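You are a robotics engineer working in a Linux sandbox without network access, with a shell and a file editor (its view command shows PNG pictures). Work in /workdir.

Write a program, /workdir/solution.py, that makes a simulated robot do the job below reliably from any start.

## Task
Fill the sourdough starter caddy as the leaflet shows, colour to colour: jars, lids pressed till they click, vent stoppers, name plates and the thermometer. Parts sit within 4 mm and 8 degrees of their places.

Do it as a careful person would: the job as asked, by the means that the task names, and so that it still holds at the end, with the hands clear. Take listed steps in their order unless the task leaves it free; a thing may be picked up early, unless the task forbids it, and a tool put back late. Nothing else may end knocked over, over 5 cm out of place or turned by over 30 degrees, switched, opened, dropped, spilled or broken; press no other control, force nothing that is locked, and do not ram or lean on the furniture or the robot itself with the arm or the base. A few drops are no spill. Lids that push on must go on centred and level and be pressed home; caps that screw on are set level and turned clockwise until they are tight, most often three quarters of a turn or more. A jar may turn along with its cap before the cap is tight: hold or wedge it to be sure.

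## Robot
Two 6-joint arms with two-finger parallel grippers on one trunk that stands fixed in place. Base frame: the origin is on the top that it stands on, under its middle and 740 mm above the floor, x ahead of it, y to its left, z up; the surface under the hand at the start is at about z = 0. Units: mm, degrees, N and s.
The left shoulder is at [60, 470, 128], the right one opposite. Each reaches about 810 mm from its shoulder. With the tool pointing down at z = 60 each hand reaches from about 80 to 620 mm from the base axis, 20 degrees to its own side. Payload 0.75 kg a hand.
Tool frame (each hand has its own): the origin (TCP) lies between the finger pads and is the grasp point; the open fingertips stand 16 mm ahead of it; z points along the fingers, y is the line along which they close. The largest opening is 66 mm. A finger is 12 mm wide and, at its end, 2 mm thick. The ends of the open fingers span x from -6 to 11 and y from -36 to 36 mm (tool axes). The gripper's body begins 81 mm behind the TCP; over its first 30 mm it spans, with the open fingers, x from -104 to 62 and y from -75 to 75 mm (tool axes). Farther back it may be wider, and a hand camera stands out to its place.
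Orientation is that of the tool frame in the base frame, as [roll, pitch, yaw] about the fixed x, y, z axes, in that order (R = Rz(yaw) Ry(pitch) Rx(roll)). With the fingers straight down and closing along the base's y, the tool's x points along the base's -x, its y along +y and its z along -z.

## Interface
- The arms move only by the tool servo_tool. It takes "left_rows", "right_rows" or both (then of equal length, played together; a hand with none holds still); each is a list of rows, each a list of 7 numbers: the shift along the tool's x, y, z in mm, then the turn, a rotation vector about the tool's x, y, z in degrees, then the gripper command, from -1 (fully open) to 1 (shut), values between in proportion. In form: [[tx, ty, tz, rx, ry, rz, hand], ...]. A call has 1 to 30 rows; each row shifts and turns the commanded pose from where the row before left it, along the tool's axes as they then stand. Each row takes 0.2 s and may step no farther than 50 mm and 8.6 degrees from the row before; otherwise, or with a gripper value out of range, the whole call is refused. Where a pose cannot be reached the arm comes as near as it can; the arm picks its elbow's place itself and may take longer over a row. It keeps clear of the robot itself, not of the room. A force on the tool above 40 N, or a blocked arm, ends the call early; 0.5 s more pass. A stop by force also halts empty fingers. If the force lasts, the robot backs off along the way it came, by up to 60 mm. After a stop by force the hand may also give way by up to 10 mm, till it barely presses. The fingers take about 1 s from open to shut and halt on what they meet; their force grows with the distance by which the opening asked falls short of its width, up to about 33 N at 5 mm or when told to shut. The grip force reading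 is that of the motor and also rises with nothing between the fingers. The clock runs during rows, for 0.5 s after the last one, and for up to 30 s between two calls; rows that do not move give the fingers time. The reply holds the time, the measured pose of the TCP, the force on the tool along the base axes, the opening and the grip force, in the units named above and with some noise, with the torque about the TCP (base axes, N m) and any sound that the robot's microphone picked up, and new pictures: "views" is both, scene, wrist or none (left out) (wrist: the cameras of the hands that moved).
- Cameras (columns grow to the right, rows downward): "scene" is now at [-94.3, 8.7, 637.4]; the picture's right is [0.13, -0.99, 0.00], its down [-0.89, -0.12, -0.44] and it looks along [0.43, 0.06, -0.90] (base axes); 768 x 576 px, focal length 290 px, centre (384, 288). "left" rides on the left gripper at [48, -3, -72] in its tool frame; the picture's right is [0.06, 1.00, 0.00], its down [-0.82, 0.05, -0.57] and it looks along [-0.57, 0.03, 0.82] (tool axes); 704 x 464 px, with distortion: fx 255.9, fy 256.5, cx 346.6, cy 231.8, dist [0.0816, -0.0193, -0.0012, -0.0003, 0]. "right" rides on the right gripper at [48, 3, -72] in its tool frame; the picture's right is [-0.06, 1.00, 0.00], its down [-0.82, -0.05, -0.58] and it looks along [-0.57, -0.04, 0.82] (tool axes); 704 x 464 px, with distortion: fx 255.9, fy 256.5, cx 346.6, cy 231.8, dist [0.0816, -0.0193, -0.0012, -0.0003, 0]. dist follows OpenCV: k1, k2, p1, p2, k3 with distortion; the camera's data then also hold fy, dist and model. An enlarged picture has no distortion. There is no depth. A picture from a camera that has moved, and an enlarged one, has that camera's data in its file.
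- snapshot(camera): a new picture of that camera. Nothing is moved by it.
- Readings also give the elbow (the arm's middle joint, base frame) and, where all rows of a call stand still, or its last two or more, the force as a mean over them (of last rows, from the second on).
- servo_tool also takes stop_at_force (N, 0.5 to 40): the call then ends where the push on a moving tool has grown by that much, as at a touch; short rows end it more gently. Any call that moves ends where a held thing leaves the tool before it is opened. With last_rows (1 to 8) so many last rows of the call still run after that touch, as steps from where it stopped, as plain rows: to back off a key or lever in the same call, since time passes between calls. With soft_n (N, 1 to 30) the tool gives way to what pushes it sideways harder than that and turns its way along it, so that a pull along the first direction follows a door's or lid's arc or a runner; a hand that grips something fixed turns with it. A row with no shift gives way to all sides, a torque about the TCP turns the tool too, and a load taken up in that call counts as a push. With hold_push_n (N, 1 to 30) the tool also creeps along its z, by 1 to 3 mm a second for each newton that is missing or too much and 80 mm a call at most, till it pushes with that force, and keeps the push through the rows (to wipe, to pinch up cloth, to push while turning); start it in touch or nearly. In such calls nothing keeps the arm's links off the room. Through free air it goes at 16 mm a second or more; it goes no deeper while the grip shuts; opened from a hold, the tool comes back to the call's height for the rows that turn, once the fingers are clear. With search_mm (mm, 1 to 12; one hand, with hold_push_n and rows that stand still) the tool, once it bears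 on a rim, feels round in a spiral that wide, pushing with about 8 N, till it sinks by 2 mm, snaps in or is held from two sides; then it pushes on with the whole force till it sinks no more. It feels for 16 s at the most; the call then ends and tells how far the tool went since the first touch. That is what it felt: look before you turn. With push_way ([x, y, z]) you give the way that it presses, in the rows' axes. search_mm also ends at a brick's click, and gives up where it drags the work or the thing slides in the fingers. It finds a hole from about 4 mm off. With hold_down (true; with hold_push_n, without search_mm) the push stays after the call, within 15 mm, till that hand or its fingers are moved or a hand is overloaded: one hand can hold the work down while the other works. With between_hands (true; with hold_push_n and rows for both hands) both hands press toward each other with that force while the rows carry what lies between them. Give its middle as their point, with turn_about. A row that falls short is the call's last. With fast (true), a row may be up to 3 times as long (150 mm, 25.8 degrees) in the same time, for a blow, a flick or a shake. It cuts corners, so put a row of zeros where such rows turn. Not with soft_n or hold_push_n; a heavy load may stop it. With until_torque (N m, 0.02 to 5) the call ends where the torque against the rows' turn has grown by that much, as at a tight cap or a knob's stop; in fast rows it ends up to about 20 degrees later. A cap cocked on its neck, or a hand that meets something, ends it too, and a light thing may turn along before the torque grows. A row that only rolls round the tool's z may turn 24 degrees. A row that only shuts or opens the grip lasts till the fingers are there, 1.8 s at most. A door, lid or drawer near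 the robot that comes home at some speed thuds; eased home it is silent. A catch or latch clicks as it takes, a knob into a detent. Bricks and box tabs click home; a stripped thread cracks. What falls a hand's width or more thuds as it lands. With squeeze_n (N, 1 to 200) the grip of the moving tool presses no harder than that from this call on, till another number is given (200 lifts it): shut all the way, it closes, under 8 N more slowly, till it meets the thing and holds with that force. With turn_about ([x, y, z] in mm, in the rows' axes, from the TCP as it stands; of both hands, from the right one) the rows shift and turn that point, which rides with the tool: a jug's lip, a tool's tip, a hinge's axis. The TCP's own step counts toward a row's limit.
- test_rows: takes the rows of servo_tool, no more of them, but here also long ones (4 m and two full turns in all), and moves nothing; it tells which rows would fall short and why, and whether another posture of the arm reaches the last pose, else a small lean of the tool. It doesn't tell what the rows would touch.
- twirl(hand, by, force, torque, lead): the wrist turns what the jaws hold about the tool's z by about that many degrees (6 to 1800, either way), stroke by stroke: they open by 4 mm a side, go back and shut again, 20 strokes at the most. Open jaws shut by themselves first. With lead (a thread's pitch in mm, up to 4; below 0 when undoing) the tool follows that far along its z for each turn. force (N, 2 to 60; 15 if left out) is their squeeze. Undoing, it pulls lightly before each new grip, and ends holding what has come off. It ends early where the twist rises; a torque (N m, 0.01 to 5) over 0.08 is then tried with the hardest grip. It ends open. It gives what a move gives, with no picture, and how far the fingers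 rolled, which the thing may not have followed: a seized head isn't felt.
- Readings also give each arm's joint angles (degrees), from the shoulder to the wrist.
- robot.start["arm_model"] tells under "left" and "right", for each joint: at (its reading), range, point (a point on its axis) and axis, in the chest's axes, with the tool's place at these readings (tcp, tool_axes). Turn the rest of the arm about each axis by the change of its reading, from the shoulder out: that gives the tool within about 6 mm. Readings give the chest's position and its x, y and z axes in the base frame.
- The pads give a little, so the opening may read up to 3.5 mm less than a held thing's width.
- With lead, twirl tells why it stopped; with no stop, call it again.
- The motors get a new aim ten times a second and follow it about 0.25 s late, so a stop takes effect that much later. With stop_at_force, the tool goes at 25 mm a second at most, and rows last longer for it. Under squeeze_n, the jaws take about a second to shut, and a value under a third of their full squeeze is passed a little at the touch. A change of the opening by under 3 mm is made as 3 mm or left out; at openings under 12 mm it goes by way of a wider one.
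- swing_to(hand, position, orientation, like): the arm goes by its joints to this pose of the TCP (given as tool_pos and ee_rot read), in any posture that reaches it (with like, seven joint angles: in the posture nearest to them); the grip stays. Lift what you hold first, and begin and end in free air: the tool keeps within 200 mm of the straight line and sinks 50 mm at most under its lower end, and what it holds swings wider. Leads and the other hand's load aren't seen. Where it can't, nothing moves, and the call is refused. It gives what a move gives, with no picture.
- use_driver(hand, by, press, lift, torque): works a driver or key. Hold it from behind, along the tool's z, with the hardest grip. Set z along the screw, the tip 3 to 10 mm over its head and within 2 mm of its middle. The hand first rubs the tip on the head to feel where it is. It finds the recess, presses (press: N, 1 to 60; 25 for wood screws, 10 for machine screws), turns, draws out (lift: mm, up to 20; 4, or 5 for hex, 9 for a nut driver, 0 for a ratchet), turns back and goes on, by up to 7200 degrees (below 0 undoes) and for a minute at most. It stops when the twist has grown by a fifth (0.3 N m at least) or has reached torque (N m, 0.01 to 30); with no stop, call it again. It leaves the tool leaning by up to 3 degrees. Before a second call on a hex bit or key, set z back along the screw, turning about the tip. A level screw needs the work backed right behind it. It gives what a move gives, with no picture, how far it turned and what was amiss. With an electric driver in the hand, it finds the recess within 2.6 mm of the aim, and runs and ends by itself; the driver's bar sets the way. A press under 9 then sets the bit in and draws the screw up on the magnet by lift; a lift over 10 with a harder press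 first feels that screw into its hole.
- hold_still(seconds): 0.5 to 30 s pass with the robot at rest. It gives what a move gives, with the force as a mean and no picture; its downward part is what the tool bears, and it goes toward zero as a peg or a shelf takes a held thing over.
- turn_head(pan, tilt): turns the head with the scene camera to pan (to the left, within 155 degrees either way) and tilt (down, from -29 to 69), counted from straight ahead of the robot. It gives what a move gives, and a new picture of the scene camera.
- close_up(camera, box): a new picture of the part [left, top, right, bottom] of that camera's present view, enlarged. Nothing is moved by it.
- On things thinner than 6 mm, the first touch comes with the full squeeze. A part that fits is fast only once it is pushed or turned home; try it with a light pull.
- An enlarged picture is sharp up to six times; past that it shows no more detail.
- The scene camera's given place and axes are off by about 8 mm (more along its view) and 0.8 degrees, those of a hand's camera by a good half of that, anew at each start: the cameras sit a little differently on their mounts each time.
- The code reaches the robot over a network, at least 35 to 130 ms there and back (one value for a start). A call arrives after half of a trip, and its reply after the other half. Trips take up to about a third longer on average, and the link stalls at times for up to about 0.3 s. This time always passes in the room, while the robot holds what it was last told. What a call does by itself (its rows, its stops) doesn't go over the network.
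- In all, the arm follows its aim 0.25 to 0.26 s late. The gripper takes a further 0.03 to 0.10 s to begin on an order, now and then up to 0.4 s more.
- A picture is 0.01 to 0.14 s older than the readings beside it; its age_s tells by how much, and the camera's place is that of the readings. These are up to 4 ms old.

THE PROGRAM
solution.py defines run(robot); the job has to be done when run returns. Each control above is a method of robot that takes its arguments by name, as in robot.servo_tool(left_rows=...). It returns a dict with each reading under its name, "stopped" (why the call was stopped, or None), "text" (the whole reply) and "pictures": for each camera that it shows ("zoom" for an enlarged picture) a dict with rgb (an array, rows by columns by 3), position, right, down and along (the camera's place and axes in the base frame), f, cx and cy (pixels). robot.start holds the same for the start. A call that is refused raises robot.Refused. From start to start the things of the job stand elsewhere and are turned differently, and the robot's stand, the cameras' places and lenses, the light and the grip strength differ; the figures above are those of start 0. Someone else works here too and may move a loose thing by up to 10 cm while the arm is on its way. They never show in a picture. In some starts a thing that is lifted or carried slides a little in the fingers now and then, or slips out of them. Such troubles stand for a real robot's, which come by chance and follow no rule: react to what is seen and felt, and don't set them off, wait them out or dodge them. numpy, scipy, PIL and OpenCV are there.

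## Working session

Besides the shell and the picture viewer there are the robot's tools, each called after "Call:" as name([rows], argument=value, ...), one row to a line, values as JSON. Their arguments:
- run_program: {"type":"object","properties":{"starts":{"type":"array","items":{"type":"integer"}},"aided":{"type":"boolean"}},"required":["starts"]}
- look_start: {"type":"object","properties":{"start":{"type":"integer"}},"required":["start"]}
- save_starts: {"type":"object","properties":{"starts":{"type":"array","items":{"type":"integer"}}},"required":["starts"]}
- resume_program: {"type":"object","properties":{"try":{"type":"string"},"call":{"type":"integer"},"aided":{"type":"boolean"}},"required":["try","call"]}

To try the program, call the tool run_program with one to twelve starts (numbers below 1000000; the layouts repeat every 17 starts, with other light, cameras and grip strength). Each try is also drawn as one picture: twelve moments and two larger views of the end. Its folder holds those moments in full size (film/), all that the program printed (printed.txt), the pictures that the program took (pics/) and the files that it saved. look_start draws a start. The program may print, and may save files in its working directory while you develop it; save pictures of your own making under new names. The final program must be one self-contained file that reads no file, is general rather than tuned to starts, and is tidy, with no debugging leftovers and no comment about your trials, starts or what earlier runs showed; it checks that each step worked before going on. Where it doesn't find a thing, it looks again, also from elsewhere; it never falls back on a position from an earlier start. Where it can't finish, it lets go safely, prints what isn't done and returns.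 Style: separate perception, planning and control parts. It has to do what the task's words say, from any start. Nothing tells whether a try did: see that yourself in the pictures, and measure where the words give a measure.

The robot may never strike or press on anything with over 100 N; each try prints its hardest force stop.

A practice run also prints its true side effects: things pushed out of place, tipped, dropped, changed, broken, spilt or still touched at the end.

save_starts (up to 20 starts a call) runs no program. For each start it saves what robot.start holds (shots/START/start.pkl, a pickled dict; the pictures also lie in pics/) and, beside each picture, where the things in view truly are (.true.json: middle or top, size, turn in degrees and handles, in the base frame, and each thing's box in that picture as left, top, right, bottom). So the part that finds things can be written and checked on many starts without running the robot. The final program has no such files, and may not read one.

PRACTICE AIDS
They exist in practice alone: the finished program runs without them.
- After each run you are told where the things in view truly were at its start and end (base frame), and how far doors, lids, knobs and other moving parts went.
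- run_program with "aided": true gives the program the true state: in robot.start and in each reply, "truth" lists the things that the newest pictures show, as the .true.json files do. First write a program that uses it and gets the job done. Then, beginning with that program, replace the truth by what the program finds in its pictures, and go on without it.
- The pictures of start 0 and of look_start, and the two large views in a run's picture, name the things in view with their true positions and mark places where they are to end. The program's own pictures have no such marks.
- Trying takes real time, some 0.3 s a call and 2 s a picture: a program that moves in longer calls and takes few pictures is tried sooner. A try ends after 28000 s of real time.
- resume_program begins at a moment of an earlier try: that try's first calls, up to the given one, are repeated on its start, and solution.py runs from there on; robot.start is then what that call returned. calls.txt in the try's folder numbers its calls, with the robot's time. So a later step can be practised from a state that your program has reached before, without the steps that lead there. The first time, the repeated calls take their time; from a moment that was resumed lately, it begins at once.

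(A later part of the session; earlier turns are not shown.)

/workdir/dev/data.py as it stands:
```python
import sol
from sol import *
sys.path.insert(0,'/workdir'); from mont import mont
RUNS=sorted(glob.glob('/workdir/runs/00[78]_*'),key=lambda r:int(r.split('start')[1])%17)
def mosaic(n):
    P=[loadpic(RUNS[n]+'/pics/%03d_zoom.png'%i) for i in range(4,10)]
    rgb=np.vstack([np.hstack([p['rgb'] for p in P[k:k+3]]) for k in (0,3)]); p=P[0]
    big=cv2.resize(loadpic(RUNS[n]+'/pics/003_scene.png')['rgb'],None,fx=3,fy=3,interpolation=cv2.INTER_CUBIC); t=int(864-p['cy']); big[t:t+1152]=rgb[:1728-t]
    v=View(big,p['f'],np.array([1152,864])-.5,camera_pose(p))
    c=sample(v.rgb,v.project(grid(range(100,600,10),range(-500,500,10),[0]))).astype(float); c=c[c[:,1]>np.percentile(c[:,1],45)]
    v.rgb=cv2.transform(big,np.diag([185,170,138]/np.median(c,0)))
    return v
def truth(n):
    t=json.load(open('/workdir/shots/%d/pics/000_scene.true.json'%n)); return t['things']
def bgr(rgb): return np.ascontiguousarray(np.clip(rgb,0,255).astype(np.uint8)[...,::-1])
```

```bash
cd /workdir; cat src/20_vision.py
```

```text
# ======================================================================================
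# Perception: pictures, colours and outlines
# ======================================================================================

def camera_pose(picture):
    u, _, v = np.linalg.svd(np.array([picture[axis] for axis in ("right", "down", "along")]).T)
    return frame(u @ v, picture["position"])


def sample(image, pixels, outside=0):
    flat = pixels.reshape(len(pixels), -1, 2).astype(np.float32)
    values = cv2.remap(image, flat, None, cv2.INTER_LINEAR, borderValue=outside)
    return values.reshape(pixels.shape[:-1] + image.shape[2:])


def paint(image, pixels, value, rim=0):
    """Fills the convex hull of some pixels, and a rim round it."""
    hull = cv2.convexHull(np.round(np.clip(pixels, -2e4, 2e4) * 8).astype(np.int32))
    cv2.fillConvexPoly(image, hull, value, cv2.LINE_8, 3)
    if rim:
        cv2.polylines(image, [hull], True, value, 2 * rim + 1, cv2.LINE_8, 3)


@dataclass
class View:
    """A picture without distortion, with its lens and the pose of its camera."""
    rgb: np.ndarray
    focal: float
    centre: np.ndarray
    pose: np.ndarray
    blinds: list = field(default_factory=list)      # corners of the robot's pieces in the way
    joints: np.ndarray = None                       # of the arm that carries the camera
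    opening: float = FULL_OPENING

    def depth(self, points):
        return (points - self.pose[:3, 3]) @ self.pose[:3, 2]

    def project(self, points):
        local = (points - self.pose[:3, 3]) @ self.pose[:3, :3]
        return self.focal * local[..., :2] / np.maximum(local[..., 2:], 5) + self.centre

    def rays(self, pixels):
        flat = (np.asarray(pixels, float) - self.centre) / self.focal
        return flat @ self.pose[:3, :2].T + self.pose[:3, 2]

    def at_height(self, pixels, height):
        rays = self.rays(pixels)
        return self.pose[:3, 3] + rays * (height - self.pose[2, 3]) / np.minimum(rays[..., 2:], -1e-3)

    def shows(self, points, margin=0):
        pixels, size = self.project(points), np.array(self.rgb.shape[1::-1])
        return ((pixels >= margin) & (pixels < size - margin)).all(-1) & (self.depth(points) > 20)

    def scale(self, point):
        """Pixels to the mm."""
        return self.focal / max(self.depth(point), 20)

    def around(self, point, radius):
        """The piece of the view that shows the surroundings of a point."""
        size = np.array(self.rgb.shape[1::-1])
        middle, half = self.project(point).clip(0, size), 1.3 * radius * self.scale(point)
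        (left, top), (right, bottom) = np.clip([middle - half, middle + half], 0, size).astype(int)
        return replace(self, rgb=self.rgb[top:bottom, left:right].copy(), centre=self.centre - (left, top))

    def shrunk(self, factor):
        rgb = cv2.resize(self.rgb, None, fx=1 / factor, fy=1 / factor, interpolation=cv2.INTER_AREA)
        return replace(self, rgb=rgb, focal=self.focal / factor, centre=(self.centre + 0.5) / factor - 0.5)

    def cover(self, solids=()):
        """For each pixel, the depth beyond which the robot or one of the solids hides things."""
        cover = np.full(self.rgb.shape[:2], 1e4, np.float32)
        hulls = self.blinds + [solid.corners(16) for solid in solids]
        for corners in sorted(hulls, key=lambda corners: -self.depth(corners).mean()):
            if self.depth(corners).max() > 20:
                paint(cover, self.project(corners), float(self.depth(corners).mean()), rim=2)
        return cover


def colour_gains(view, spots):
    """The gains that even out a camera's colour cast, from spots that are mostly bare table."""
    colours = sample(view.rgb, view.project(spots[view.shows(spots)])).astype(float)
    lit = colours[colours[:, 1] >= np.percentile(colours[:, 1], 45)]
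    return np.array([185, 170, 138]) / np.median(lit, 0)


def ramp(value, start, end):
    return np.clip((value - start) / (end - start), 0, 1)


def likeness(rgb, cue):
    """How much each pixel looks like a colour or a material; a full step is 1."""
    red, green, blue = np.moveaxis(np.log(rgb.astype(np.float32) + 8), -1, 0)
    if cue == "red":
        return ramp(red - green, 0.55, 0.85) * ramp(green - blue, 0.6, 0.4)
    if cue == "yellow":
        return ramp(green - blue, 0.45, 0.85) * ramp(red - green, -0.15, 0)
    if cue == "green":
        return ramp(green - red, 0.15, 0.45) * ramp(green - blue, 0, 0.15)
    if cue == "blue":
        return ramp(blue - red, 0.35, 0.75) * ramp(blue - green, 0.05, 0.2)
    if cue == "wood":
        return (ramp(red - green, 0.14, 0.3) * ramp(red - green, 0.8, 0.65)
                * ramp(green - blue, 0.7, 0.5) * ramp(green, 5.0, 4.8))
    if cue == "mat":
        return (ramp(blue - red, -0.1, 0.05) * ramp(blue - red, 0.55, 0.4)
                * ramp(green, 5.2, 5.05) * ramp(green, 3.9, 4.15) * ramp(green - blue, 0.15, 0.05))
    if cue == "table":
        return ramp(green - blue, 0.1, 0.16) * ramp(green - blue, 0.42, 0.34) * ramp(green, 4.3, 4.5)
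    if cue == "white":
        return 3 * np.minimum(red, blue)
    if cue == "neutral":
        return -7 * (np.abs(red - green) + np.abs(green - blue))
    if cue == "grey":
        return ramp(red - blue, 0.24, 0.16) * ramp(red - blue, -0.07, -0.01) * ramp(green, 4.1, 4.4)
    if cue == "light":
        return 2 * np.maximum(np.maximum(red, green), blue)
    if cue == "steel":
        return 1.5 * (green + blue)
    if cue == "finger":
        return -2 * np.minimum(np.maximum(red, blue), 4.7)
    raise ValueError(cue)


@dataclass
class Edges:
    """Points on a thing's edges (its own frame) and the picture's normals toward the cue.

    Without a cue, as for glass and steel, the first edge met from outside is meant.
    """
    points: np.ndarray
    normals: np.ndarray
    cue: str = None
    weight: float = 1.0

    def only(self, chosen):
        return replace(self, points=self.points[chosen], normals=self.normals[chosen])


def line(start, end, inward, count):
    start, end = np.asarray(start, float), np.asarray(end, float)
    points = start + (end - start) * (np.arange(count)[:, None] + 0.5) / count
    return np.stack(np.broadcast_arrays(points, unit(end - start), inward), 1)


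def circle(centre, radius, inside, count):
    out = spokes(count)
    return np.stack([centre + radius * out, np.cross(Z, out), -out if inside else out], 1)


def drawn_edges(view, pose, curves, cue, weight=1.0):
    """Edges along lines and circles: rows of (point, tangent, way to the cue's side)."""
    points, tangents, inward = np.moveaxis(np.concatenate(curves), 1, 0)
    pixels, ahead, aside = (view.project(placed(pose, points + 0.1 * step))
                            for step in (0, tangents, inward))
    normals = unit((ahead - pixels)[:, ::-1] * [1, -1])
    return Edges(points, normals * np.sign(((aside - pixels) * normals).sum(1))[:, None], cue, weight)


def silhouette(view, pose, solids, cue, weight=1.0, count=130):
    """Edges along the outline of a group of convex solids."""
    loops = []
    for solid in solids:
        corners = solid.corners()
        pixels = view.project(placed(pose, corners))
        order = cv2.convexHull(pixels.astype(np.float32), returnPoints=False)[:, 0]
        sides = pixels[np.roll(order, -1)] - pixels[order]
        loops.append((corners[order], pixels[order], length(sides), unit(sides[:, ::-1] * [-1, 1])))
    spacing = max(sum(loop[2].sum() for loop in loops) / count, 1.5)
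    points, normals = [], []
    for own, (corners, _, sizes, inward) in enumerate(loops):
        ends = np.r_[0, np.cumsum(sizes)]
        part, side = np.modf(np.interp(np.arange(spacing / 2, ends[-1], spacing), ends, range(len(ends))))
        side = side.astype(int) % len(corners)
        spots = corners[side] + part[:, None] * (np.roll(corners, -1, 0)[side] - corners[side])
        beyond = view.project(placed(pose, spots)) - 0.7 * inward[side]
        free = np.ones(len(spots), bool)
        for other, (_, pixels, _, walls) in enumerate(loops):
            if other != own:
                free &= (((beyond[:, None] - pixels) * walls).sum(-1) < 0).any(1)
        points.append(spots[free])
        normals.append(inward[side][free])
    return Edges(np.concatenate(points), np.concatenate(normals), cue, weight)


def match_edges(view, cover, pose, edges, span):
    """Seeks each edge within span pixels; gives where it lies, whether found, whether in sight."""
    points = placed(pose, edges.points)
    pixels = view.project(points)
    steps = np.arange(-2 * np.ceil(span) - 5, 2 * np.ceil(span) + 6) / 2
    probes = pixels[:, None] + steps[:, None] * edges.normals[:, None]
    clear = sample(cover, probes) > view.depth(points)[:, None]
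    clear &= ((probes > 1) & (probes < np.array(view.rgb.shape[1::-1]) - 2)).all(-1)
    rgb = sample(view.rgb, probes).astype(np.float32)
    contrast = length(rgb[:, 6:-2] - rgb[:, 2:-6])
    merit = contrast / (contrast + 30) * (contrast > 7) * (clear[:, 8:] & clear[:, :-8])
    if edges.cue:
        alike = np.array([likeness(rgb, cue) for cue in edges.cue.split(" or ")])
        merit *= np.clip((alike[..., 8:] - alike[..., :-8]).max(0), 0, 1)
    else:
        merit[:, 5:] *= 1 - 0.8 * ramp(np.maximum.accumulate(contrast * clear[:, :-8], 1)[:, :-5], 9, 22)
    peaks = (contrast[:, 1:-1] >= contrast[:, :-2]) & (contrast[:, 1:-1] > contrast[:, 2:])
    merit = merit[:, 1:-1] * peaks * np.exp(-0.5 * (steps[5:-5] / span) ** 2)
    best, rows = merit.argmax(1), np.arange(len(points))
    before, peak, after = (contrast[rows, best + k] for k in range(3))
    offset = steps[5 + best] + 0.25 * (before - after) / np.minimum(before + after - 2 * peak, -1e-3)
    middle = len(steps) // 2
    in_sight = clear[:, middle - 4] & clear[:, middle + 4] & (view.depth(points) > 25)
    found = in_sight & (merit.max(1) > 0.06)
    return pixels + (offset * found)[:, None] * edges.normals, found, in_sight


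def seek(view, outline, poses, offsets, blur, solids=()):
    """Gives each pose the offset at which its outline is seen best; the best poses come first."""
    cover, maps, ranked = view.cover(solids), {}, []
    for pose in poses:
        score, total = 0, 1e-6
        for edges in outline(view, pose):
            if edges.cue not in maps:
                layers = [likeness(view.rgb, cue) for cue in edges.cue.split(" or ")] if edges.cue else cv2.split(view.rgb / np.float32(40))
                maps[edges.cue] = [cv2.GaussianBlur(layer, (0, 0), blur) for layer in layers]
            stride = len(edges.points) // 40 + 1
            points, normals = placed(pose, edges.points[::stride]) + offsets[:, None], edges.normals[::stride]
            if len(normals):
                pixels = view.project(points)
                steps = [sample(layer, pixels + 1.3 * blur * normals) - sample(layer, pixels - 1.3 * blur * normals)
                         for layer in maps[edges.cue]]
                steps = np.max(steps if edges.cue else np.abs(steps), 0).clip(0, 0.7)
                hidden = (sample(cover, pixels) < view.depth(points)) | ~view.shows(points, 2 * blur + 1)
                score = score + stride * edges.weight * np.where(hidden, 0.15, steps).sum(1)
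                total += stride * edges.weight * len(normals)
        ranked.append((np.max(score) / total, shift(offsets[np.argmax(score)]) @ pose))
    return [pose for _, pose in sorted(ranked, key=lambda entry: -entry[0])]


@dataclass
class Fit:
    pose: np.ndarray
    support: float          # share of the edges in sight that the pictures bear out
    count: float            # how many do
    covariance: np.ndarray


def fit_pose(views, outline, pose, spread, spans, solids=(), axes=np.eye(3), expected=None):
    """Moves a thing till its outline lies on the pictures' edges.

    spread holds the doubt of the expected pose (shift and turn along the axes), spans the
    search widths in pixels from round to round, solids whatever may hide the thing.
    """
    expected = pose if expected is None else expected
    covers = [view.cover(solids) for view in views]
    prior = np.kron(np.eye(2), axes.T) / np.asarray(spread, float)[:, None]
    prior = prior.T @ prior
    for span in spans:
        scale = max(span / 3, 0.7)
        matches = [(view, edges, *match_edges(view, cover, pose, edges, span))
                   for view, cover in zip(views, covers)
                   for edges in outline(view, pose) if len(edges.points)]
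        for _ in range(4):
            information, pull = prior.copy(), prior @ difference(expected, pose)
            borne_out, in_sight = 0, 1e-6
            for view, edges, targets, found, visible in matches:
                points = placed(pose, edges.points)
                pixels = view.project(points)
                misses = ((targets - pixels) * edges.normals).sum(1)
                slopes = ((view.project(points[:, None] + 0.01 * np.eye(3)) - pixels[:, None])
                          * edges.normals[:, None]).sum(-1) / 0.01
                slopes = np.c_[slopes, np.radians(np.cross(points - pose[:3, 3], slopes))]
                weights = edges.weight * found / (1 + (misses / (1.5 * scale)) ** 2) ** 2 / scale ** 2 / 3
                information += slopes.T @ (slopes * weights[:, None])
                pull += slopes.T @ (weights * misses)
                borne_out += edges.weight * (found & (np.abs(misses) < 2 * scale)).sum()
                in_sight += edges.weight * visible.sum()
            pose = nudged(pose, np.linalg.solve(information, pull))
    return Fit(pose, borne_out / in_sight, borne_out, np.linalg.inv(information))


def finger_outline(view, pose):
    curves = []
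    for ends, inward, count in (([(-0.2, -0.1, 16), (7.7, -0.1, 16)], Y, 12),
                                ([(-1.2, -0.1, 16), (-25.2, 6.65, -50)], X + Y, 24),
                                ([(8.7, 2, 16), (20, 26.25, -40)], -X, 24)):
        for points, mirror in zip(on_fingers(ends, view.opening), (1, -1)):
            curves.append(line(*points, inward * [1, mirror, 1], count))
    return [drawn_edges(view, pose, curves, "finger")]


def steel_curves():
    """The upper edges of the caddy's rings, slots and tube."""
    curves = [circle([0, TUBE_Y, TUBE_TOP], TUBE_RADIUS, True, 12)]
    for x in PLACE_X:
        curves += [circle([x, RING_Y, RING_TOP], RING_OUTER, True, 32),
                   circle([x, RING_Y, RING_TOP - 2], RING_INNER, False, 32)]
        slot = np.array([x, SLOT_Y, SLOT_TOP])
        for way, (half, inward) in itertools.product((1, -1), ((SLOT_INNER, 1), (SLOT_OUTER, -1))):
            side, end = slot + way * half[1] * Y, slot + way * half[0] * X
            curves += [line(side - 25 * X, side + 25 * X, way * inward * Y, 6),
                       line(end - (half[1] - 1) * Y, end + (half[1] - 1) * Y, way * inward * X, 2)]
    return curves


def slab_curves(slab, eye, count):
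    """The upper edges of a box whose side faces are turned away from the eye, and the others."""
    far, near = [], []
    for out, half, along in ((X, slab.a, slab.b * Y), (-X, slab.a, slab.b * Y),
                             (Y, slab.b, slab.a * X), (-Y, slab.b, slab.a * X)):
        facing = eye @ out > half
        middle = out * half + (slab.low if facing else slab.high) * Z
        (near if facing else far).append(line(middle - 0.96 * along, middle + 0.96 * along, -out, count))
    return far, near


def slab_outline(view, pose, slab, cue, foot_weight):
    far, near = slab_curves(slab, placed(inverse(pose), view.pose[:3, 3]), 24)
    return [drawn_edges(view, pose, curves, cue, weight)
            for curves, weight in ((far, 1.0), (near, foot_weight)) if curves]


def caddy_outline(view, pose):
    return [drawn_edges(view, pose, steel_curves(), "steel")] + slab_outline(view, pose, BOARD, "wood", 0.1)


def mat_outline(view, pose):
    return slab_outline(view, pose, MAT, "neutral", 0.5)


def leaflet_outline(view, pose):
    left, up = LEAFLET.b * Y, 0.35 * LEAFLET.high * Z
    curves = [line(left, -left, Z, 40), line(left, left + up, -Y, 12), line(-left, up - left, Y, 12)]
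    return [drawn_edges(view, pose, curves, "neutral")]


def jar_outline(view, pose, colour):
    eye = placed(inverse(pose), view.pose[:3, 3])
    curves = []
    for height, inward in ((JAR_BAND.low, Z), (JAR_BAND.high, -Z)):
        rim = circle(height * Z, JAR_BAND.a, True, 72)
        rim[:, 2] = inward
        curves.append(rim[spokes(72) @ eye > JAR_BAND.a + 0.03 * length(eye)])
    if length(eye[:2]) > 1.1 * JAR_BAND.a:
        for way in (1, -1):
            out = about(Z, heading(eye) + way * np.degrees(np.arccos(JAR_BAND.a / length(eye[:2]))))[:, 0]
            curves.append(line(JAR_BAND.a * out + JAR_BAND.low * Z, JAR_BAND.a * out + JAR_BAND.high * Z, -out, 8))
    outline = [drawn_edges(view, pose, curves, colour), silhouette(view, pose, SHAPES["jar"], None, 0.5)]
    if eye[2] > 0.3 * length(eye):
        outline.append(drawn_edges(view, pose, [circle(STARTER_LEVEL[colour] * Z, STARTER_RADIUS, True, 36)], "light", 0.7))
    return outline


def lid_outline(view, pose, colour):
    from_above = placed(inverse(pose), view.pose[:3, 3])[2] > 0
    hole = circle(VENT.high * Z, VENT.a, False, 24) if from_above else circle(-9 * Z, LID_BORE, False, 36)
    return [silhouette(view, pose, SHAPES["lid"], colour), drawn_edges(view, pose, [hole], "light", 0.7)]


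def stopper_outline(view, pose, _):
    plug_in_shade = pose[2, 2] > 0.7
    return [silhouette(view, pose, SHAPES["stopper"][2 if plug_in_shade else 0:], "white or neutral")]


def plate_outline(view, pose, colour):
    return [silhouette(view, pose, SHAPES["plate"], colour)]


def thermometer_outline(view, pose, _):
    edges = silhouette(view, pose, SHAPES["thermometer"], None, count=260)
    dial = edges.points[:, 2] > SHAPES["thermometer"][-1].low - 0.1
    return [edges.only(dial), replace(edges.only(~dial), weight=0.5)]


def part_outline(part, sunk=False):
    """The outline function of a part; of a sunk one, the lower end is hidden in its holder."""
    whole = {"jar": jar_outline, "lid": lid_outline, "stopper": stopper_outline,
             "plate": plate_outline, "thermometer": thermometer_outline}[part.kind]
    lowest = SUNK_UP_TO[part.kind] if sunk else -np.inf

    def outline(view, pose):
        groups = [edges.only(edges.points[:, 2] > lowest) for edges in whole(view, pose, part.colour)]
        return [edges for edges in groups if len(edges.points)]

    return outline
```

```bash
cd /workdir; cat dev/hooks.py; cat dev/lg.sh; cat dev/ed.py; cat build.sh; ls dev runs | head -150; cat dev/p1.py
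```

```text
# ---------------------------------------------------------------- development hooks
import sys, os, time, pickle, json, glob
np.set_printoptions(precision=1, suppress=True, linewidth=200)
_LOG=[None]; _CLOCK=[0,0]
def dbg(*a):
    s=' '.join('%.2f'%x if isinstance(x,(float,np.floating)) else str(x) for x in a)
    if _LOG[0]: _LOG[0].write('%d t%.0f %s\n'%(_CLOCK[1],_CLOCK[0],s))
    elif os.environ.get('V'): print(s)
class Spy:
    def __init__(s,robot):
        s._r=robot; s.start=robot.start; s.Refused=robot.Refused; _LOG[0]=open('log.txt','w',buffering=1); s._f=open('log.pkl','wb'); s._put('start',{},robot.start); s.truth=robot.start.get('truth'); _SPY[0]=s; s.seen={}
    def _put(s,name,kw,r):
        q=dict(r); q['pictures']={c:{k:v for k,v in p.items() if k!='rgb'} for c,p in r.get('pictures',{}).items()}
        pickle.dump((name,kw,q),s._f); s._f.flush()
    def __getattr__(s,name):
        def f(**kw):
            r=getattr(s._r,name)(**kw); _CLOCK[1]+=1; _CLOCK[0]=r.get('clock',_CLOCK[0]); s._put(name,kw,r)
            if r.get('truth'): s.truth=r['truth']; s.seen=dict(enumerate(s.truth))
            return r
        return f
def loadlog(run):
    f=open(run+'/log.pkl','rb'); o=[]
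    while True:
        try: o.append(pickle.load(f))
        except Exception: return o
def loadpic(f):
    j=json.load(open(f[:-4]+'.json')); im=cv2.imread(f)[...,::-1].copy()
    if 'dist' in j:
        K=np.array([[j['f'],0,j['cx']-.5],[0,j['fy'],j['cy']-.5],[0,0,1]]); K2=K.copy(); K2[0,0]=K2[1,1]=j['f']=j['f']*1.1
        im=cv2.undistort(im,K,np.array(j['dist'],float),None,K2)
    j['rgb']=im; return j
def overlay(view,pose,outline,im=None,col=(255,0,255),k=1):
    if im is None: im=cv2.resize(np.ascontiguousarray(np.clip(view.rgb,0,255).astype(np.uint8)[...,::-1]),None,fx=k,fy=k)
    for e in outline(view,pose):
        for u in view.project(placed(pose,e.points)):
            cv2.circle(im,tuple(int(x) for x in np.clip(((u+.5)*k-.5)*4,-9999,9999).round()),3,col,-1,cv2.LINE_8,2)
    return im

_SPY=[None]; _W=[None]
def kind_colour(nm):
    kind=[k for k in ('lid','stopper','plate','thermometer','jar','caddy') if k in nm]; col=dict(rye='red',wheat='yellow',spelt='green',barley='blue').get(nm.split()[0],nm.split()[0])
    return (kind[0] if kind else nm),(col if col in COLOURS else None)
def anchor(bench):
    t=[t for t in (_SPY[0].start.get('truth') or []) if 'caddy' in t['name']] if _SPY[0] else []
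    if t: _W[0]=frame(about(Z,t[0]['yaw']),np.r_[t[0]['centre'][:2],0])@inverse(bench.caddy); dbg('anchor',difference(_W[0]@bench.caddy,bench.caddy))
def true_error(part,pose):
    if _W[0] is None: return ''
    p=placed(_W[0],pose[:3,3]); c=[t for t in _SPY[0].seen.values() if kind_colour(t['name'])==(part.kind,part.colour)]
    if not c: return 'T?'
    t=min(c,key=lambda t:length(p-t['centre'])); return 'T%s tilt %.0f/%.0f'%(p-t['centre'],angle_between(pose[:3,2],Z),t['tilt'])
def report(bench):
    dbg('bench',' '.join('%s%s%s'%(p.kind[0],(p.colour or '')[:1],'=%d'%p.place if p.place is not None else '?' if p.pose is None else '(%.0f,%.0f,%.0f/%.0f)'%(*p.pose[:3,3],angle_between(p.pose[:3,2],Z))) for p in bench.parts))
def show(tag,view,what,pose):
    if not _LOG[0]: return
    os.makedirs('o',exist_ok=True); n='o/%04d_%s'%(_CLOCK[1],tag)
    cv2.imwrite(n+'.jpg',overlay(view,pose,part_outline(what) if isinstance(what,Part) else what))
    f=sys._getframe(1).f_locals.get('self'); pickle.dump((replace(view,rgb=cv2.imencode('.png',view.rgb,[cv2.IMWRITE_PNG_COMPRESSION,1])[1]).__dict__,(what.kind,what.colour,what.place) if isinstance(what,Part) else None,pose,bench_state(f.bench),getattr(f,'held',None),f.model.tool(view.joints) if view.joints is not None else None),open(n+'.pkl','wb'))
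def bench_state(b): return dict(table=b.table.__dict__,caddy=b.caddy,leaflet=b.leaflet,mats=b.mats,colour_order=b.colour_order,parts=[dict(p.__dict__) for p in b.parts])
def bench_from(d):
    b=Bench(); b.__dict__.update(d); b.table=Solid(**d['table']); b.parts=[Part(**p) for p in d['parts']]; return b
def loadshow(f):
    v,w,pose,b,held,tool=pickle.load(open(f,'rb')); v=View(**v); v.rgb=cv2.imdecode(v.rgb,1); b=bench_from(b)
    c=[p for p in b.parts if w and (p.kind,p.colour)==w[:2]]
    return v,(min(c,key=lambda p:0 if p.pose is None else length((p.pose-pose)[:3,3])) if c else None),pose,b,held,tool

def start_no():
    import re; m=re.search(r'start(\d+)',os.getcwd()); return int(m[1]) if m else 0
def variant(): return start_no()%2
def skip(part): return start_no()>=900000 and part.kind!='thermometer'
#!/bin/bash
# lg.sh run from to pattern width
awk -v a=${2:-0} -v b=${3:-99999} '$1>=a && $1<=b' /workdir/runs/$1*/log.txt | grep -E "${4:-.}" | sed -E 's/^([0-9]+) t[0-9]+ +/\1 /; s/ +/ /g; s/\[ /[/g; s/ \]/]/g; s/\. / /g; s/\.\]/]/g; s/-0([] ])/0\1/g; s/\.[0-9]0 \[/ [/; s/(settle [0-9]+) .* (\[[^[]*\] \[[^[]*\])$/\1 .. \2/' | cut -c1-${5:-190}
def edit(f,*pairs):
    f='/workdir/src/'+f if not f.startswith('/') else f
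    s=open(f).read()
    for p in pairs:
        if len(p)==3:
            a,z,b=p; assert s.count(a)==1,(f,a,s.count(a)); i=s.index(a); j=s.index(z,i) if z else len(s); s=s[:i]+b+s[j:]
        else:
            a,b=p; assert s.count(a)==1,(f,a,s.count(a)); s=s.replace(a,b)
    open(f,'w').write(s)
#!/bin/bash
# build.sh            -> dev/sol.py (library with debug lines)
# build.sh final      -> solution.py without debug lines
# build.sh tail.py    -> solution.py = debug build + dev/hooks.py + tail
cd /workdir
cat src/*.py > dev/sol.py; cat dev/hooks.py >> dev/sol.py
if [ "$1" = final ]; then cat src/*.py | grep -v '#dbg' > solution.py
elif [ -n "$1" ]; then cat dev/sol.py $1 > solution.py; fi
dev:
__pycache__
a1.py
a2.py
a3.py
a4.py
a5.py
a6.py
benches.pkl
cams0.pkl
cams1.pkl
data.py
dims.py
ed.py
fitcaddy0.py
hooks.py
j1.py
j2.py
j3.py
j4.py
jd.py
lg.sh
none.py
o.txt
p1.py
plot.py
poses.pkl
s1.py
s2.py
sol.py
t1.py
t2.py
t20.py
t3.py
tlib.py
xfit.py
xlib.py
xvis.py

runs:
002_start11
003_start11
004_start8
005_start15
005_start25
005_start42
005_start8
006_start12
007_start34
007_start35
007_start36
007_start37
007_start38
007_start39
007_start40
007_start41
007_start43
007_start44
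007_start45
007_start46
008_start47
008_start48
008_start49
008_start50
008_start59
009_start15
010_start15
011_start15
012_start15
013_start1
013_start15
013_start2
014_start15
015_start15
016_start100
016_start103
017_start103
018_start900001
018_start900002
018_start900003
from data import *
B=pickle.load(open('benches.pkl','rb')); M={s:ArmModel(s,np.eye(4)) for s in SHOULDER}; print(PARKED)
out=[]; sol.dbg=lambda *a: out.append(a)
for n in map(int,sys.argv[1:]) if sys.argv[1:] else range(17):
    b=B[n]; o=[]; t0=time.time(); fails=0; top=[]
    for kind in STEPS:
        for i,p in enumerate([p for p in b.parts if p.kind==kind]):
            pl=Planner(b,M,p); m=pl.next_move(b.seat(kind,i)); a=out[-1]
            if a[2]>10: o.append('%s%d %.0f:%s'%(kind[0],i,a[2],'>'.join('%s%d'%x[2:] for x in a[3])))
            if m:
                q=[M[m.side].joints(lifted(T,HOVER)) for T in (m.take,m.put)]
                r=[pl.route(m.side,PARKED[m.side],q[0],66),pl.route(m.side,*q,HANDLING[kind].width,placed(inverse(m.take)@p.pose,surface(kind)))]
                if any(x is None for x in r): o.append('NOROUTE %s%d %s'%(kind[0],i,[x is None for x in r]))
            p.pose=b.seat(kind,i)
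    print(n,'%.0fs'%(time.time()-t0),' | '.join(o))
```

View /workdir/start0/pics/000_scene.png

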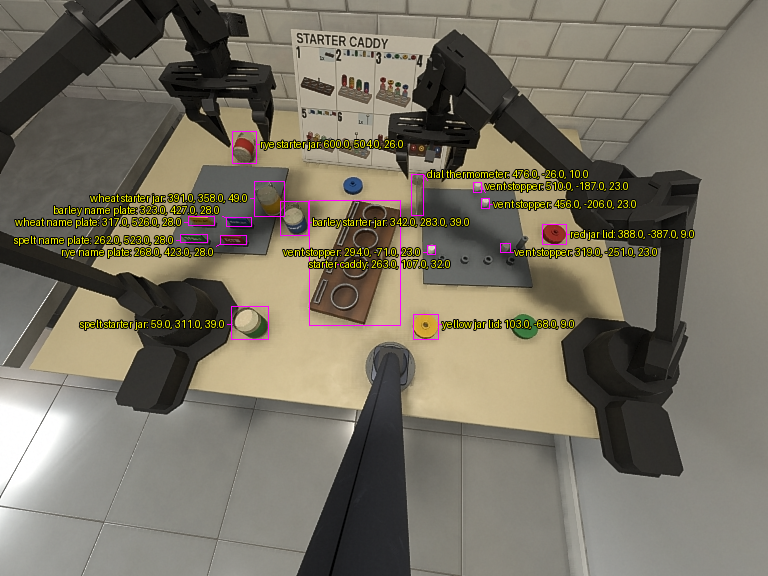

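```bash
cd /workdir; cat dev/data.py; cat dev/s2.py; ls shots | head -40; python3 - <<'E'
import json,glob
for n in range(17):
    for f in sorted(glob.glob(f'/workdir/shots/{n}/pics/*scene.true.json')):
        t=json.load(open(f))
        t=t if isinstance(t,list) else t.get('things',t)
        print(n,[(x['name'][:7],x['centre'],x.get('yaw'),x.get('tilt'),x.get('size')) for x in t if 'therm' in x['name'] or 'caddy' in x['name']])
E
```

```text
import sol
from sol import *
sys.path.insert(0,'/workdir'); from mont import mont
RUNS=sorted(glob.glob('/workdir/runs/00[78]_*'),key=lambda r:int(r.split('start')[1])%17)
def mosaic(n):
    P=[loadpic(RUNS[n]+'/pics/%03d_zoom.png'%i) for i in range(4,10)]
    rgb=np.vstack([np.hstack([p['rgb'] for p in P[k:k+3]]) for k in (0,3)]); p=P[0]
    big=cv2.resize(loadpic(RUNS[n]+'/pics/003_scene.png')['rgb'],None,fx=3,fy=3,interpolation=cv2.INTER_CUBIC); t=int(864-p['cy']); big[t:t+1152]=rgb[:1728-t]
    v=View(big,p['f'],np.array([1152,864])-.5,camera_pose(p))
    c=sample(v.rgb,v.project(grid(range(100,600,10),range(-500,500,10),[0]))).astype(float); c=c[c[:,1]>np.percentile(c[:,1],45)]
    v.rgb=cv2.transform(big,np.diag([185,170,138]/np.median(c,0)))
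    return v
def truth(n):
    t=json.load(open('/workdir/shots/%d/pics/000_scene.true.json'%n)); return t['things']
def bgr(rgb): return np.ascontiguousarray(np.clip(rgb,0,255).astype(np.uint8)[...,::-1])
from data import *
def survey(v):
    b=Bench(); ms=find_mats(v,find_table(v)); L=levelling(v,ms); v.pose=L@v.pose; b.table=find_table(v); b.caddy=levelled(find_caddy(v,b.table).pose); b.mats=[levelled(L@m.pose) for m in ms]; b.leaflet=find_leaflet(v,b.table).pose
    b.colour_order=read_colour_order(v,b.leaflet); find_parts(v,b); return b
def tile(v,p,pose=None,r=55):
    w=v.around((p.pose if pose is None else pose)[:3,3],r); k=200/max(w.rgb.shape[:2])
    im=overlay(w,p.pose,part_outline(p),k=k) if p.pose is not None else cv2.resize(bgr(w.rgb),None,fx=k,fy=k)
    return im
if __name__=='__main__':
  ims=[]; B={}
  for n in map(int,sys.argv[1:]) if sys.argv[1:] else range(17):
    v=mosaic(n); t0=time.time(); b=B[n]=survey(v)
    T=truth(n); tc=T[0]; W=frame(about(Z,tc['yaw']),np.r_[tc['centre'][:2],0])@inverse(b.caddy); o=[]; E=[]
    for t in T[1:]:
        nm=t['name']; kind=[k for k in ('lid','stopper','plate','thermometer','jar') if k in nm][0]; col=dict(rye='red',wheat='yellow',spelt='green',barley='blue').get(nm.split()[0],nm.split()[0]); col=col if col in COLOURS else None
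        c=[p for p in b.parts if p.kind==kind and p.colour==col]; p=min(c,key=lambda p:1e4 if p.pose is None else length(placed(W,p.pose[:3,3])-t['centre']))
        if p.pose is None: e=np.full(3,99); dt=0
        else: e=placed(W,p.pose[:3,3])-t['centre']; dt=angle_between(p.pose[:3,2],Z)-t['tilt']
        E.append(length(e))
        if length(e)>9 or abs(dt)>7:
            o.append('%s %s %.0f%+.0f;'%(p,e.round(),t['tilt'],dt)); im=tile(v,p,inverse(W)@shift(t['centre'])); cv2.putText(im,str(n),(3,14),0,.5,(0,0,0),2); ims.append(im)
    print(n,'%.1fs'%(time.time()-t0),b.colour_order==list(COLOURS),'med %.1f'%np.median(E),[str(p) for p in b.parts if p.pose is None],*o)
  if ims: mont('../v/a.png',9,1,ims[:45])
  if len(B)==17: pickle.dump(B,open('benches.pkl','wb'))
0
1
10
11
12
13
14
15
16
17
18
19
2
3
4
5
6
7
8
9
0 [('starter', [263.0, 107.0, 32.0], 171.0, 0, [326.0, 134.0, 64.0]), ('dial th', [476.0, -26.0, 10.0], 94.0, 82, [34.0, 34.0, 118.0])]
1 [('starter', [275.0, 15.0, 32.0], 3.0, 0, [326.0, 134.0, 64.0]), ('dial th', [359.0, -258.0, 20.0], 120.0, 82, [34.0, 34.0, 118.0])]
2 [('starter', [310.0, 67.0, 32.0], 177.0, 0, [326.0, 134.0, 64.0]), ('dial th', [197.0, -467.0, 10.0], 21.0, 82, [34.0, 34.0, 118.0])]
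3 [('starter', [335.0, 130.0, 32.0], -90.0, 0, [326.0, 134.0, 64.0]), ('dial th', [229.0, -8.0, 15.0], -178.0, 88, [34.0, 34.0, 118.0])]
4 [('starter', [342.0, -45.0, 32.0], -92.0, 0, [326.0, 134.0, 64.0]), ('dial th', [301.0, -594.0, 10.0], -116.0, 82, [34.0, 34.0, 118.0])]
5 [('starter', [235.0, 135.0, 32.0], 162.0, 0, [326.0, 134.0, 64.0]), ('dial th', [250.0, -119.0, 25.0], 115.0, 88, [34.0, 34.0, 118.0])]
6 [('starter', [244.0, -34.0, 32.0], -7.0, 0, [326.0, 134.0, 64.0]), ('dial th', [332.0, -381.0, 20.0], -179.0, 82, [34.0, 34.0, 118.0])]
7 [('starter', [241.0, -46.0, 32.0], 4.0, 0, [326.0, 134.0, 64.0]), ('dial th', [222.0, -247.0, 10.0], 83.0, 82, [34.0, 34.0, 118.0])]
8 [('starter', [287.0, -6.0, 32.0], -88.0, 0, [326.0, 134.0, 64.0]), ('dial th', [466.0, -336.0, 15.0], 15.0, 88, [34.0, 34.0, 118.0])]
9 [('starter', [218.0, 143.0, 32.0], -1.0, 0, [326.0, 134.0, 64.0]), ('dial th', [256.0, -410.0, 10.0], -80.0, 82, [34.0, 34.0, 118.0])]
10 [('starter', [327.0, -136.0, 32.0], -173.0, 0, [326.0, 134.0, 64.0]), ('dial th', [144.0, -313.0, 10.0], -75.0, 82, [34.0, 34.0, 118.0])]
11 [('starter', [335.0, 130.0, 32.0], -90.0, 0, [326.0, 134.0, 64.0]), ('dial th', [440.0, -301.0, 20.0], -89.0, 82, [34.0, 34.0, 118.0])]
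12 [('starter', [330.0, 126.0, 32.0], -84.0, 0, [326.0, 134.0, 64.0]), ('dial th', [150.0, -82.0, 10.0], 31.0, 82, [34.0, 34.0, 118.0])]
13 [('starter', [323.0, -118.0, 32.0], -90.0, 0, [326.0, 134.0, 64.0]), ('dial th', [310.0, -321.0, 15.0], -75.0, 77, [34.0, 34.0, 118.0])]
14 [('starter', [238.0, 33.0, 32.0], -147.0, 0, [326.0, 134.0, 64.0]), ('dial th', [374.0, -356.0, 20.0], 123.0, 82, [34.0, 34.0, 118.0])]
15 [('starter', [263.0, -7.0, 32.0], -83.0, 0, [326.0, 134.0, 64.0]), ('dial th', [281.0, -299.0, 20.0], 5.0, 82, [34.0, 34.0, 118.0])]
16 [('starter', [326.0, 18.0, 32.0], -91.0, 0, [326.0, 134.0, 64.0]), ('dial th', [224.0, -327.0, 15.0], 71.0, 77, [34.0, 34.0, 118.0])]
```

```bash
cd /workdir; grep -n "thermo" runs/016_start103/log.txt runs/017_start103/log.txt runs/016_start100/log.txt | cut -c1-200; ls runs/016_start103/o | tail -30; ls runs/016_start100/o | tail -12; ls runs/017_start103/o 2>/dev/null| tail; cat mont.py
```

```text
runs/016_start103/log.txt:647:1294 t1286 TASK thermometer 0
runs/016_start103/log.txt:648:1294 t1286 plan thermometer 9.17 [(1, [280.0, 82.0], 'R', 64)]
1263_held.pkl
1264_caddy.jpg
1264_caddy.pkl
1266_held.jpg
1266_held.pkl
1267_caddy.jpg
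1267_caddy.pkl
1279_held.jpg
1279_held.pkl
1282_done.jpg
1282_done.pkl
1298_near.jpg
1298_near.pkl
1300_second.jpg
1300_second.pkl
1309_held.jpg
1309_held.pkl
1312_held.jpg
1312_held.pkl
1313_caddy.jpg
1313_caddy.pkl
1315_held.jpg
1315_held.pkl
1316_caddy.jpg
1316_caddy.pkl
1327_held.jpg
1327_held.pkl
1330_done.jpg
1330_done.pkl
a.png
0720_caddy.jpg
0720_caddy.pkl
0733_held.jpg
0733_held.pkl
0735_held.jpg
0735_held.pkl
0736_caddy.jpg
0736_caddy.pkl
0761_near.jpg
0761_near.pkl
0763_held.jpg
0763_held.pkl
#!/usr/bin/env python3
"""mont.py out cols scale files..."""
import sys, cv2, numpy as np, os
def mont(out, cols, scale, files, label=True):
    ims=[]
    for f in files:
        im=cv2.imread(f) if isinstance(f,str) else f
        if im is None: continue
        if scale!=1: im=cv2.resize(im,None,fx=scale,fy=scale,interpolation=cv2.INTER_AREA)
        if label and isinstance(f,str):
            cv2.putText(im,os.path.basename(f)[:-4],(3,14),0,0.5,(0,0,0),3); cv2.putText(im,os.path.basename(f)[:-4],(3,14),0,0.5,(0,255,255),1)
        ims.append(im)
    h=max(i.shape[0] for i in ims); w=max(i.shape[1] for i in ims)
    rows=(len(ims)+cols-1)//cols
    M=np.zeros((rows*h,cols*w,3),np.uint8)
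    for k,i in enumerate(ims):
        M[k//cols*h:k//cols*h+i.shape[0],k%cols*w:k%cols*w+i.shape[1]]=i
    cv2.imwrite(out,M)
if __name__=='__main__':
    mont(sys.argv[1],int(sys.argv[2]),float(sys.argv[3]),sys.argv[4:])
```

```bash
cd /workdir; dev/lg.sh 016_start103 1294 1400; python3 mont.py v/a.png 3 0.7 runs/016_start103/o/{1298_near,1300_second,1309_held,1312_held,1313_caddy,1315_held,1316_caddy,1327_held,1330_done}.jpg
```

```text
1294 survey caddy 0.84 135 [-1.4 1.5 0 0 0 0.6]
1294 survey jr 0.61/34 jy 0.77/39 jg 0.61/34 jb 0.44/24 lr 1.00/95 ly 1.00/95 lg 0.98/105 lb 0.96/81 pr 0.96/66 py 0.97/67 pg 0.90/63 pb 0.99/68 s 0.99/105 s 0.91/97 s 0.93/67 s 1.00/97 t 0.
1294 blue [('jar', 0.56, [402.0, 48.0]), ('jar', 0.35, [417.0, 50.0])]
1294 bench jr=0 jy=1 jg=2 jb=3 lr=0 ly=1 lg=2 lb=3 pr=0 py=1 pg=2 pb=3 s=0 s=1 s(356,2,33/85) s=3 t(370,-244,20/81)
1294 TASK thermometer 0
1294 plan thermometer 9.17 [(1, [280.0, 82.0], 'R', 64)]
1298 nearby 0 [-1.1 2.8 2 -1.8 2.5 2.1]
1300 second look 0 [-2 -1.5 -2.2 -0.1 0.2 0] T[-3.2 -0.9 0.1] tilt 85/82
1301 settle 1 .. [-0.8 -0.3 -0.4] [0 0.5 0.2]
1305 settle 3 .. [0 -0.1 -2.1] [0 -0.1 0.6]
1306 gripped 32.20 32.90 12.50
1309 in hand 0.42 28 [2.9 -0.1 -0.2 0 -8.3 0] w 32.00 T[-8 1.9 22.2] tilt 93/68
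1309 put 8.50 True
1312 in hand 0.34 26 [2.4 0 1.4 0.1 2.1 0.2] w 32.00 T[8.2 -23.6 -4.4] tilt 3/29
1313 caddy 0.77 33 [-1 1.9 -1.1 -0.1 -0.1 0.6]
1315 in hand 0.37 28 [3.9 0.1 3.9 0.1 5.1 0.2] w 32.00 T[6.9 -21.6 -3.3] tilt 5/28
1316 caddy 0.69 27 [-0.6 0.9 -0.4 -0.1 0 0.3]
1317 settle 1 .. [0.4 -0.1 0.3] [-0.1 -0.2 -0.1]
1318 poised [-0.5 0 -3.6] 2.30
1326 press 26.1/2N 17.2/3N 8.8/3N 4.4/2N -0.2/2N -4.2/3N -8.5/3N [0.5, 0.3, 3.4][0.6 0.5 -8.5 0 -0.2 0.2] [] eased -8.7/-2N
1327 in hand 0.40 26 [3.6 0.1 4.8 0 5.5 0.1] w 32.00 T[6.5 -20.5 -3.9] tilt 5/28
1327 height -9.49 False
1330 inspect 0.16 12 [0.3 -0.7 -0.7 3.1 3.4 -0.1] T[23.6 8.9 2.6] tilt 0/141
1342 survey caddy 0.82 122 [-1.4 1.5 0 0 0 0.6]
1342 survey jr 0.65/36 jy 0.77/39 jg 0.63/36 jb 0.45/24 lr 1.00/95 ly 1.00/95 lg 0.98/104 lb 0.96/81 pr 0.96/66 py 0.97/67 pg 0.89/62 pb 0.99/68 s 1.00/106 s 0.93/99 s 0.97/70 s 0.99/96 t 0.
1342 blue [('jar', 0.55, [402.0, 48.0]), ('jar', 0.36, [417.0, 50.0])]
1342 None [('the', 0.56, [236.0, 295.0]), ('the', 0.49, [457.0, 253.0]), ('the', 0.47, [294.0, 248.0])]
1342 bench jr=0 jy=1 jg=2 jb=3 lr=0 ly=1 lg=2 lb=3 pr=0 py=1 pg=2 pb=3 s=0 s=1 s(356,2,33/85) s=3 t(236,295,11/82)
```

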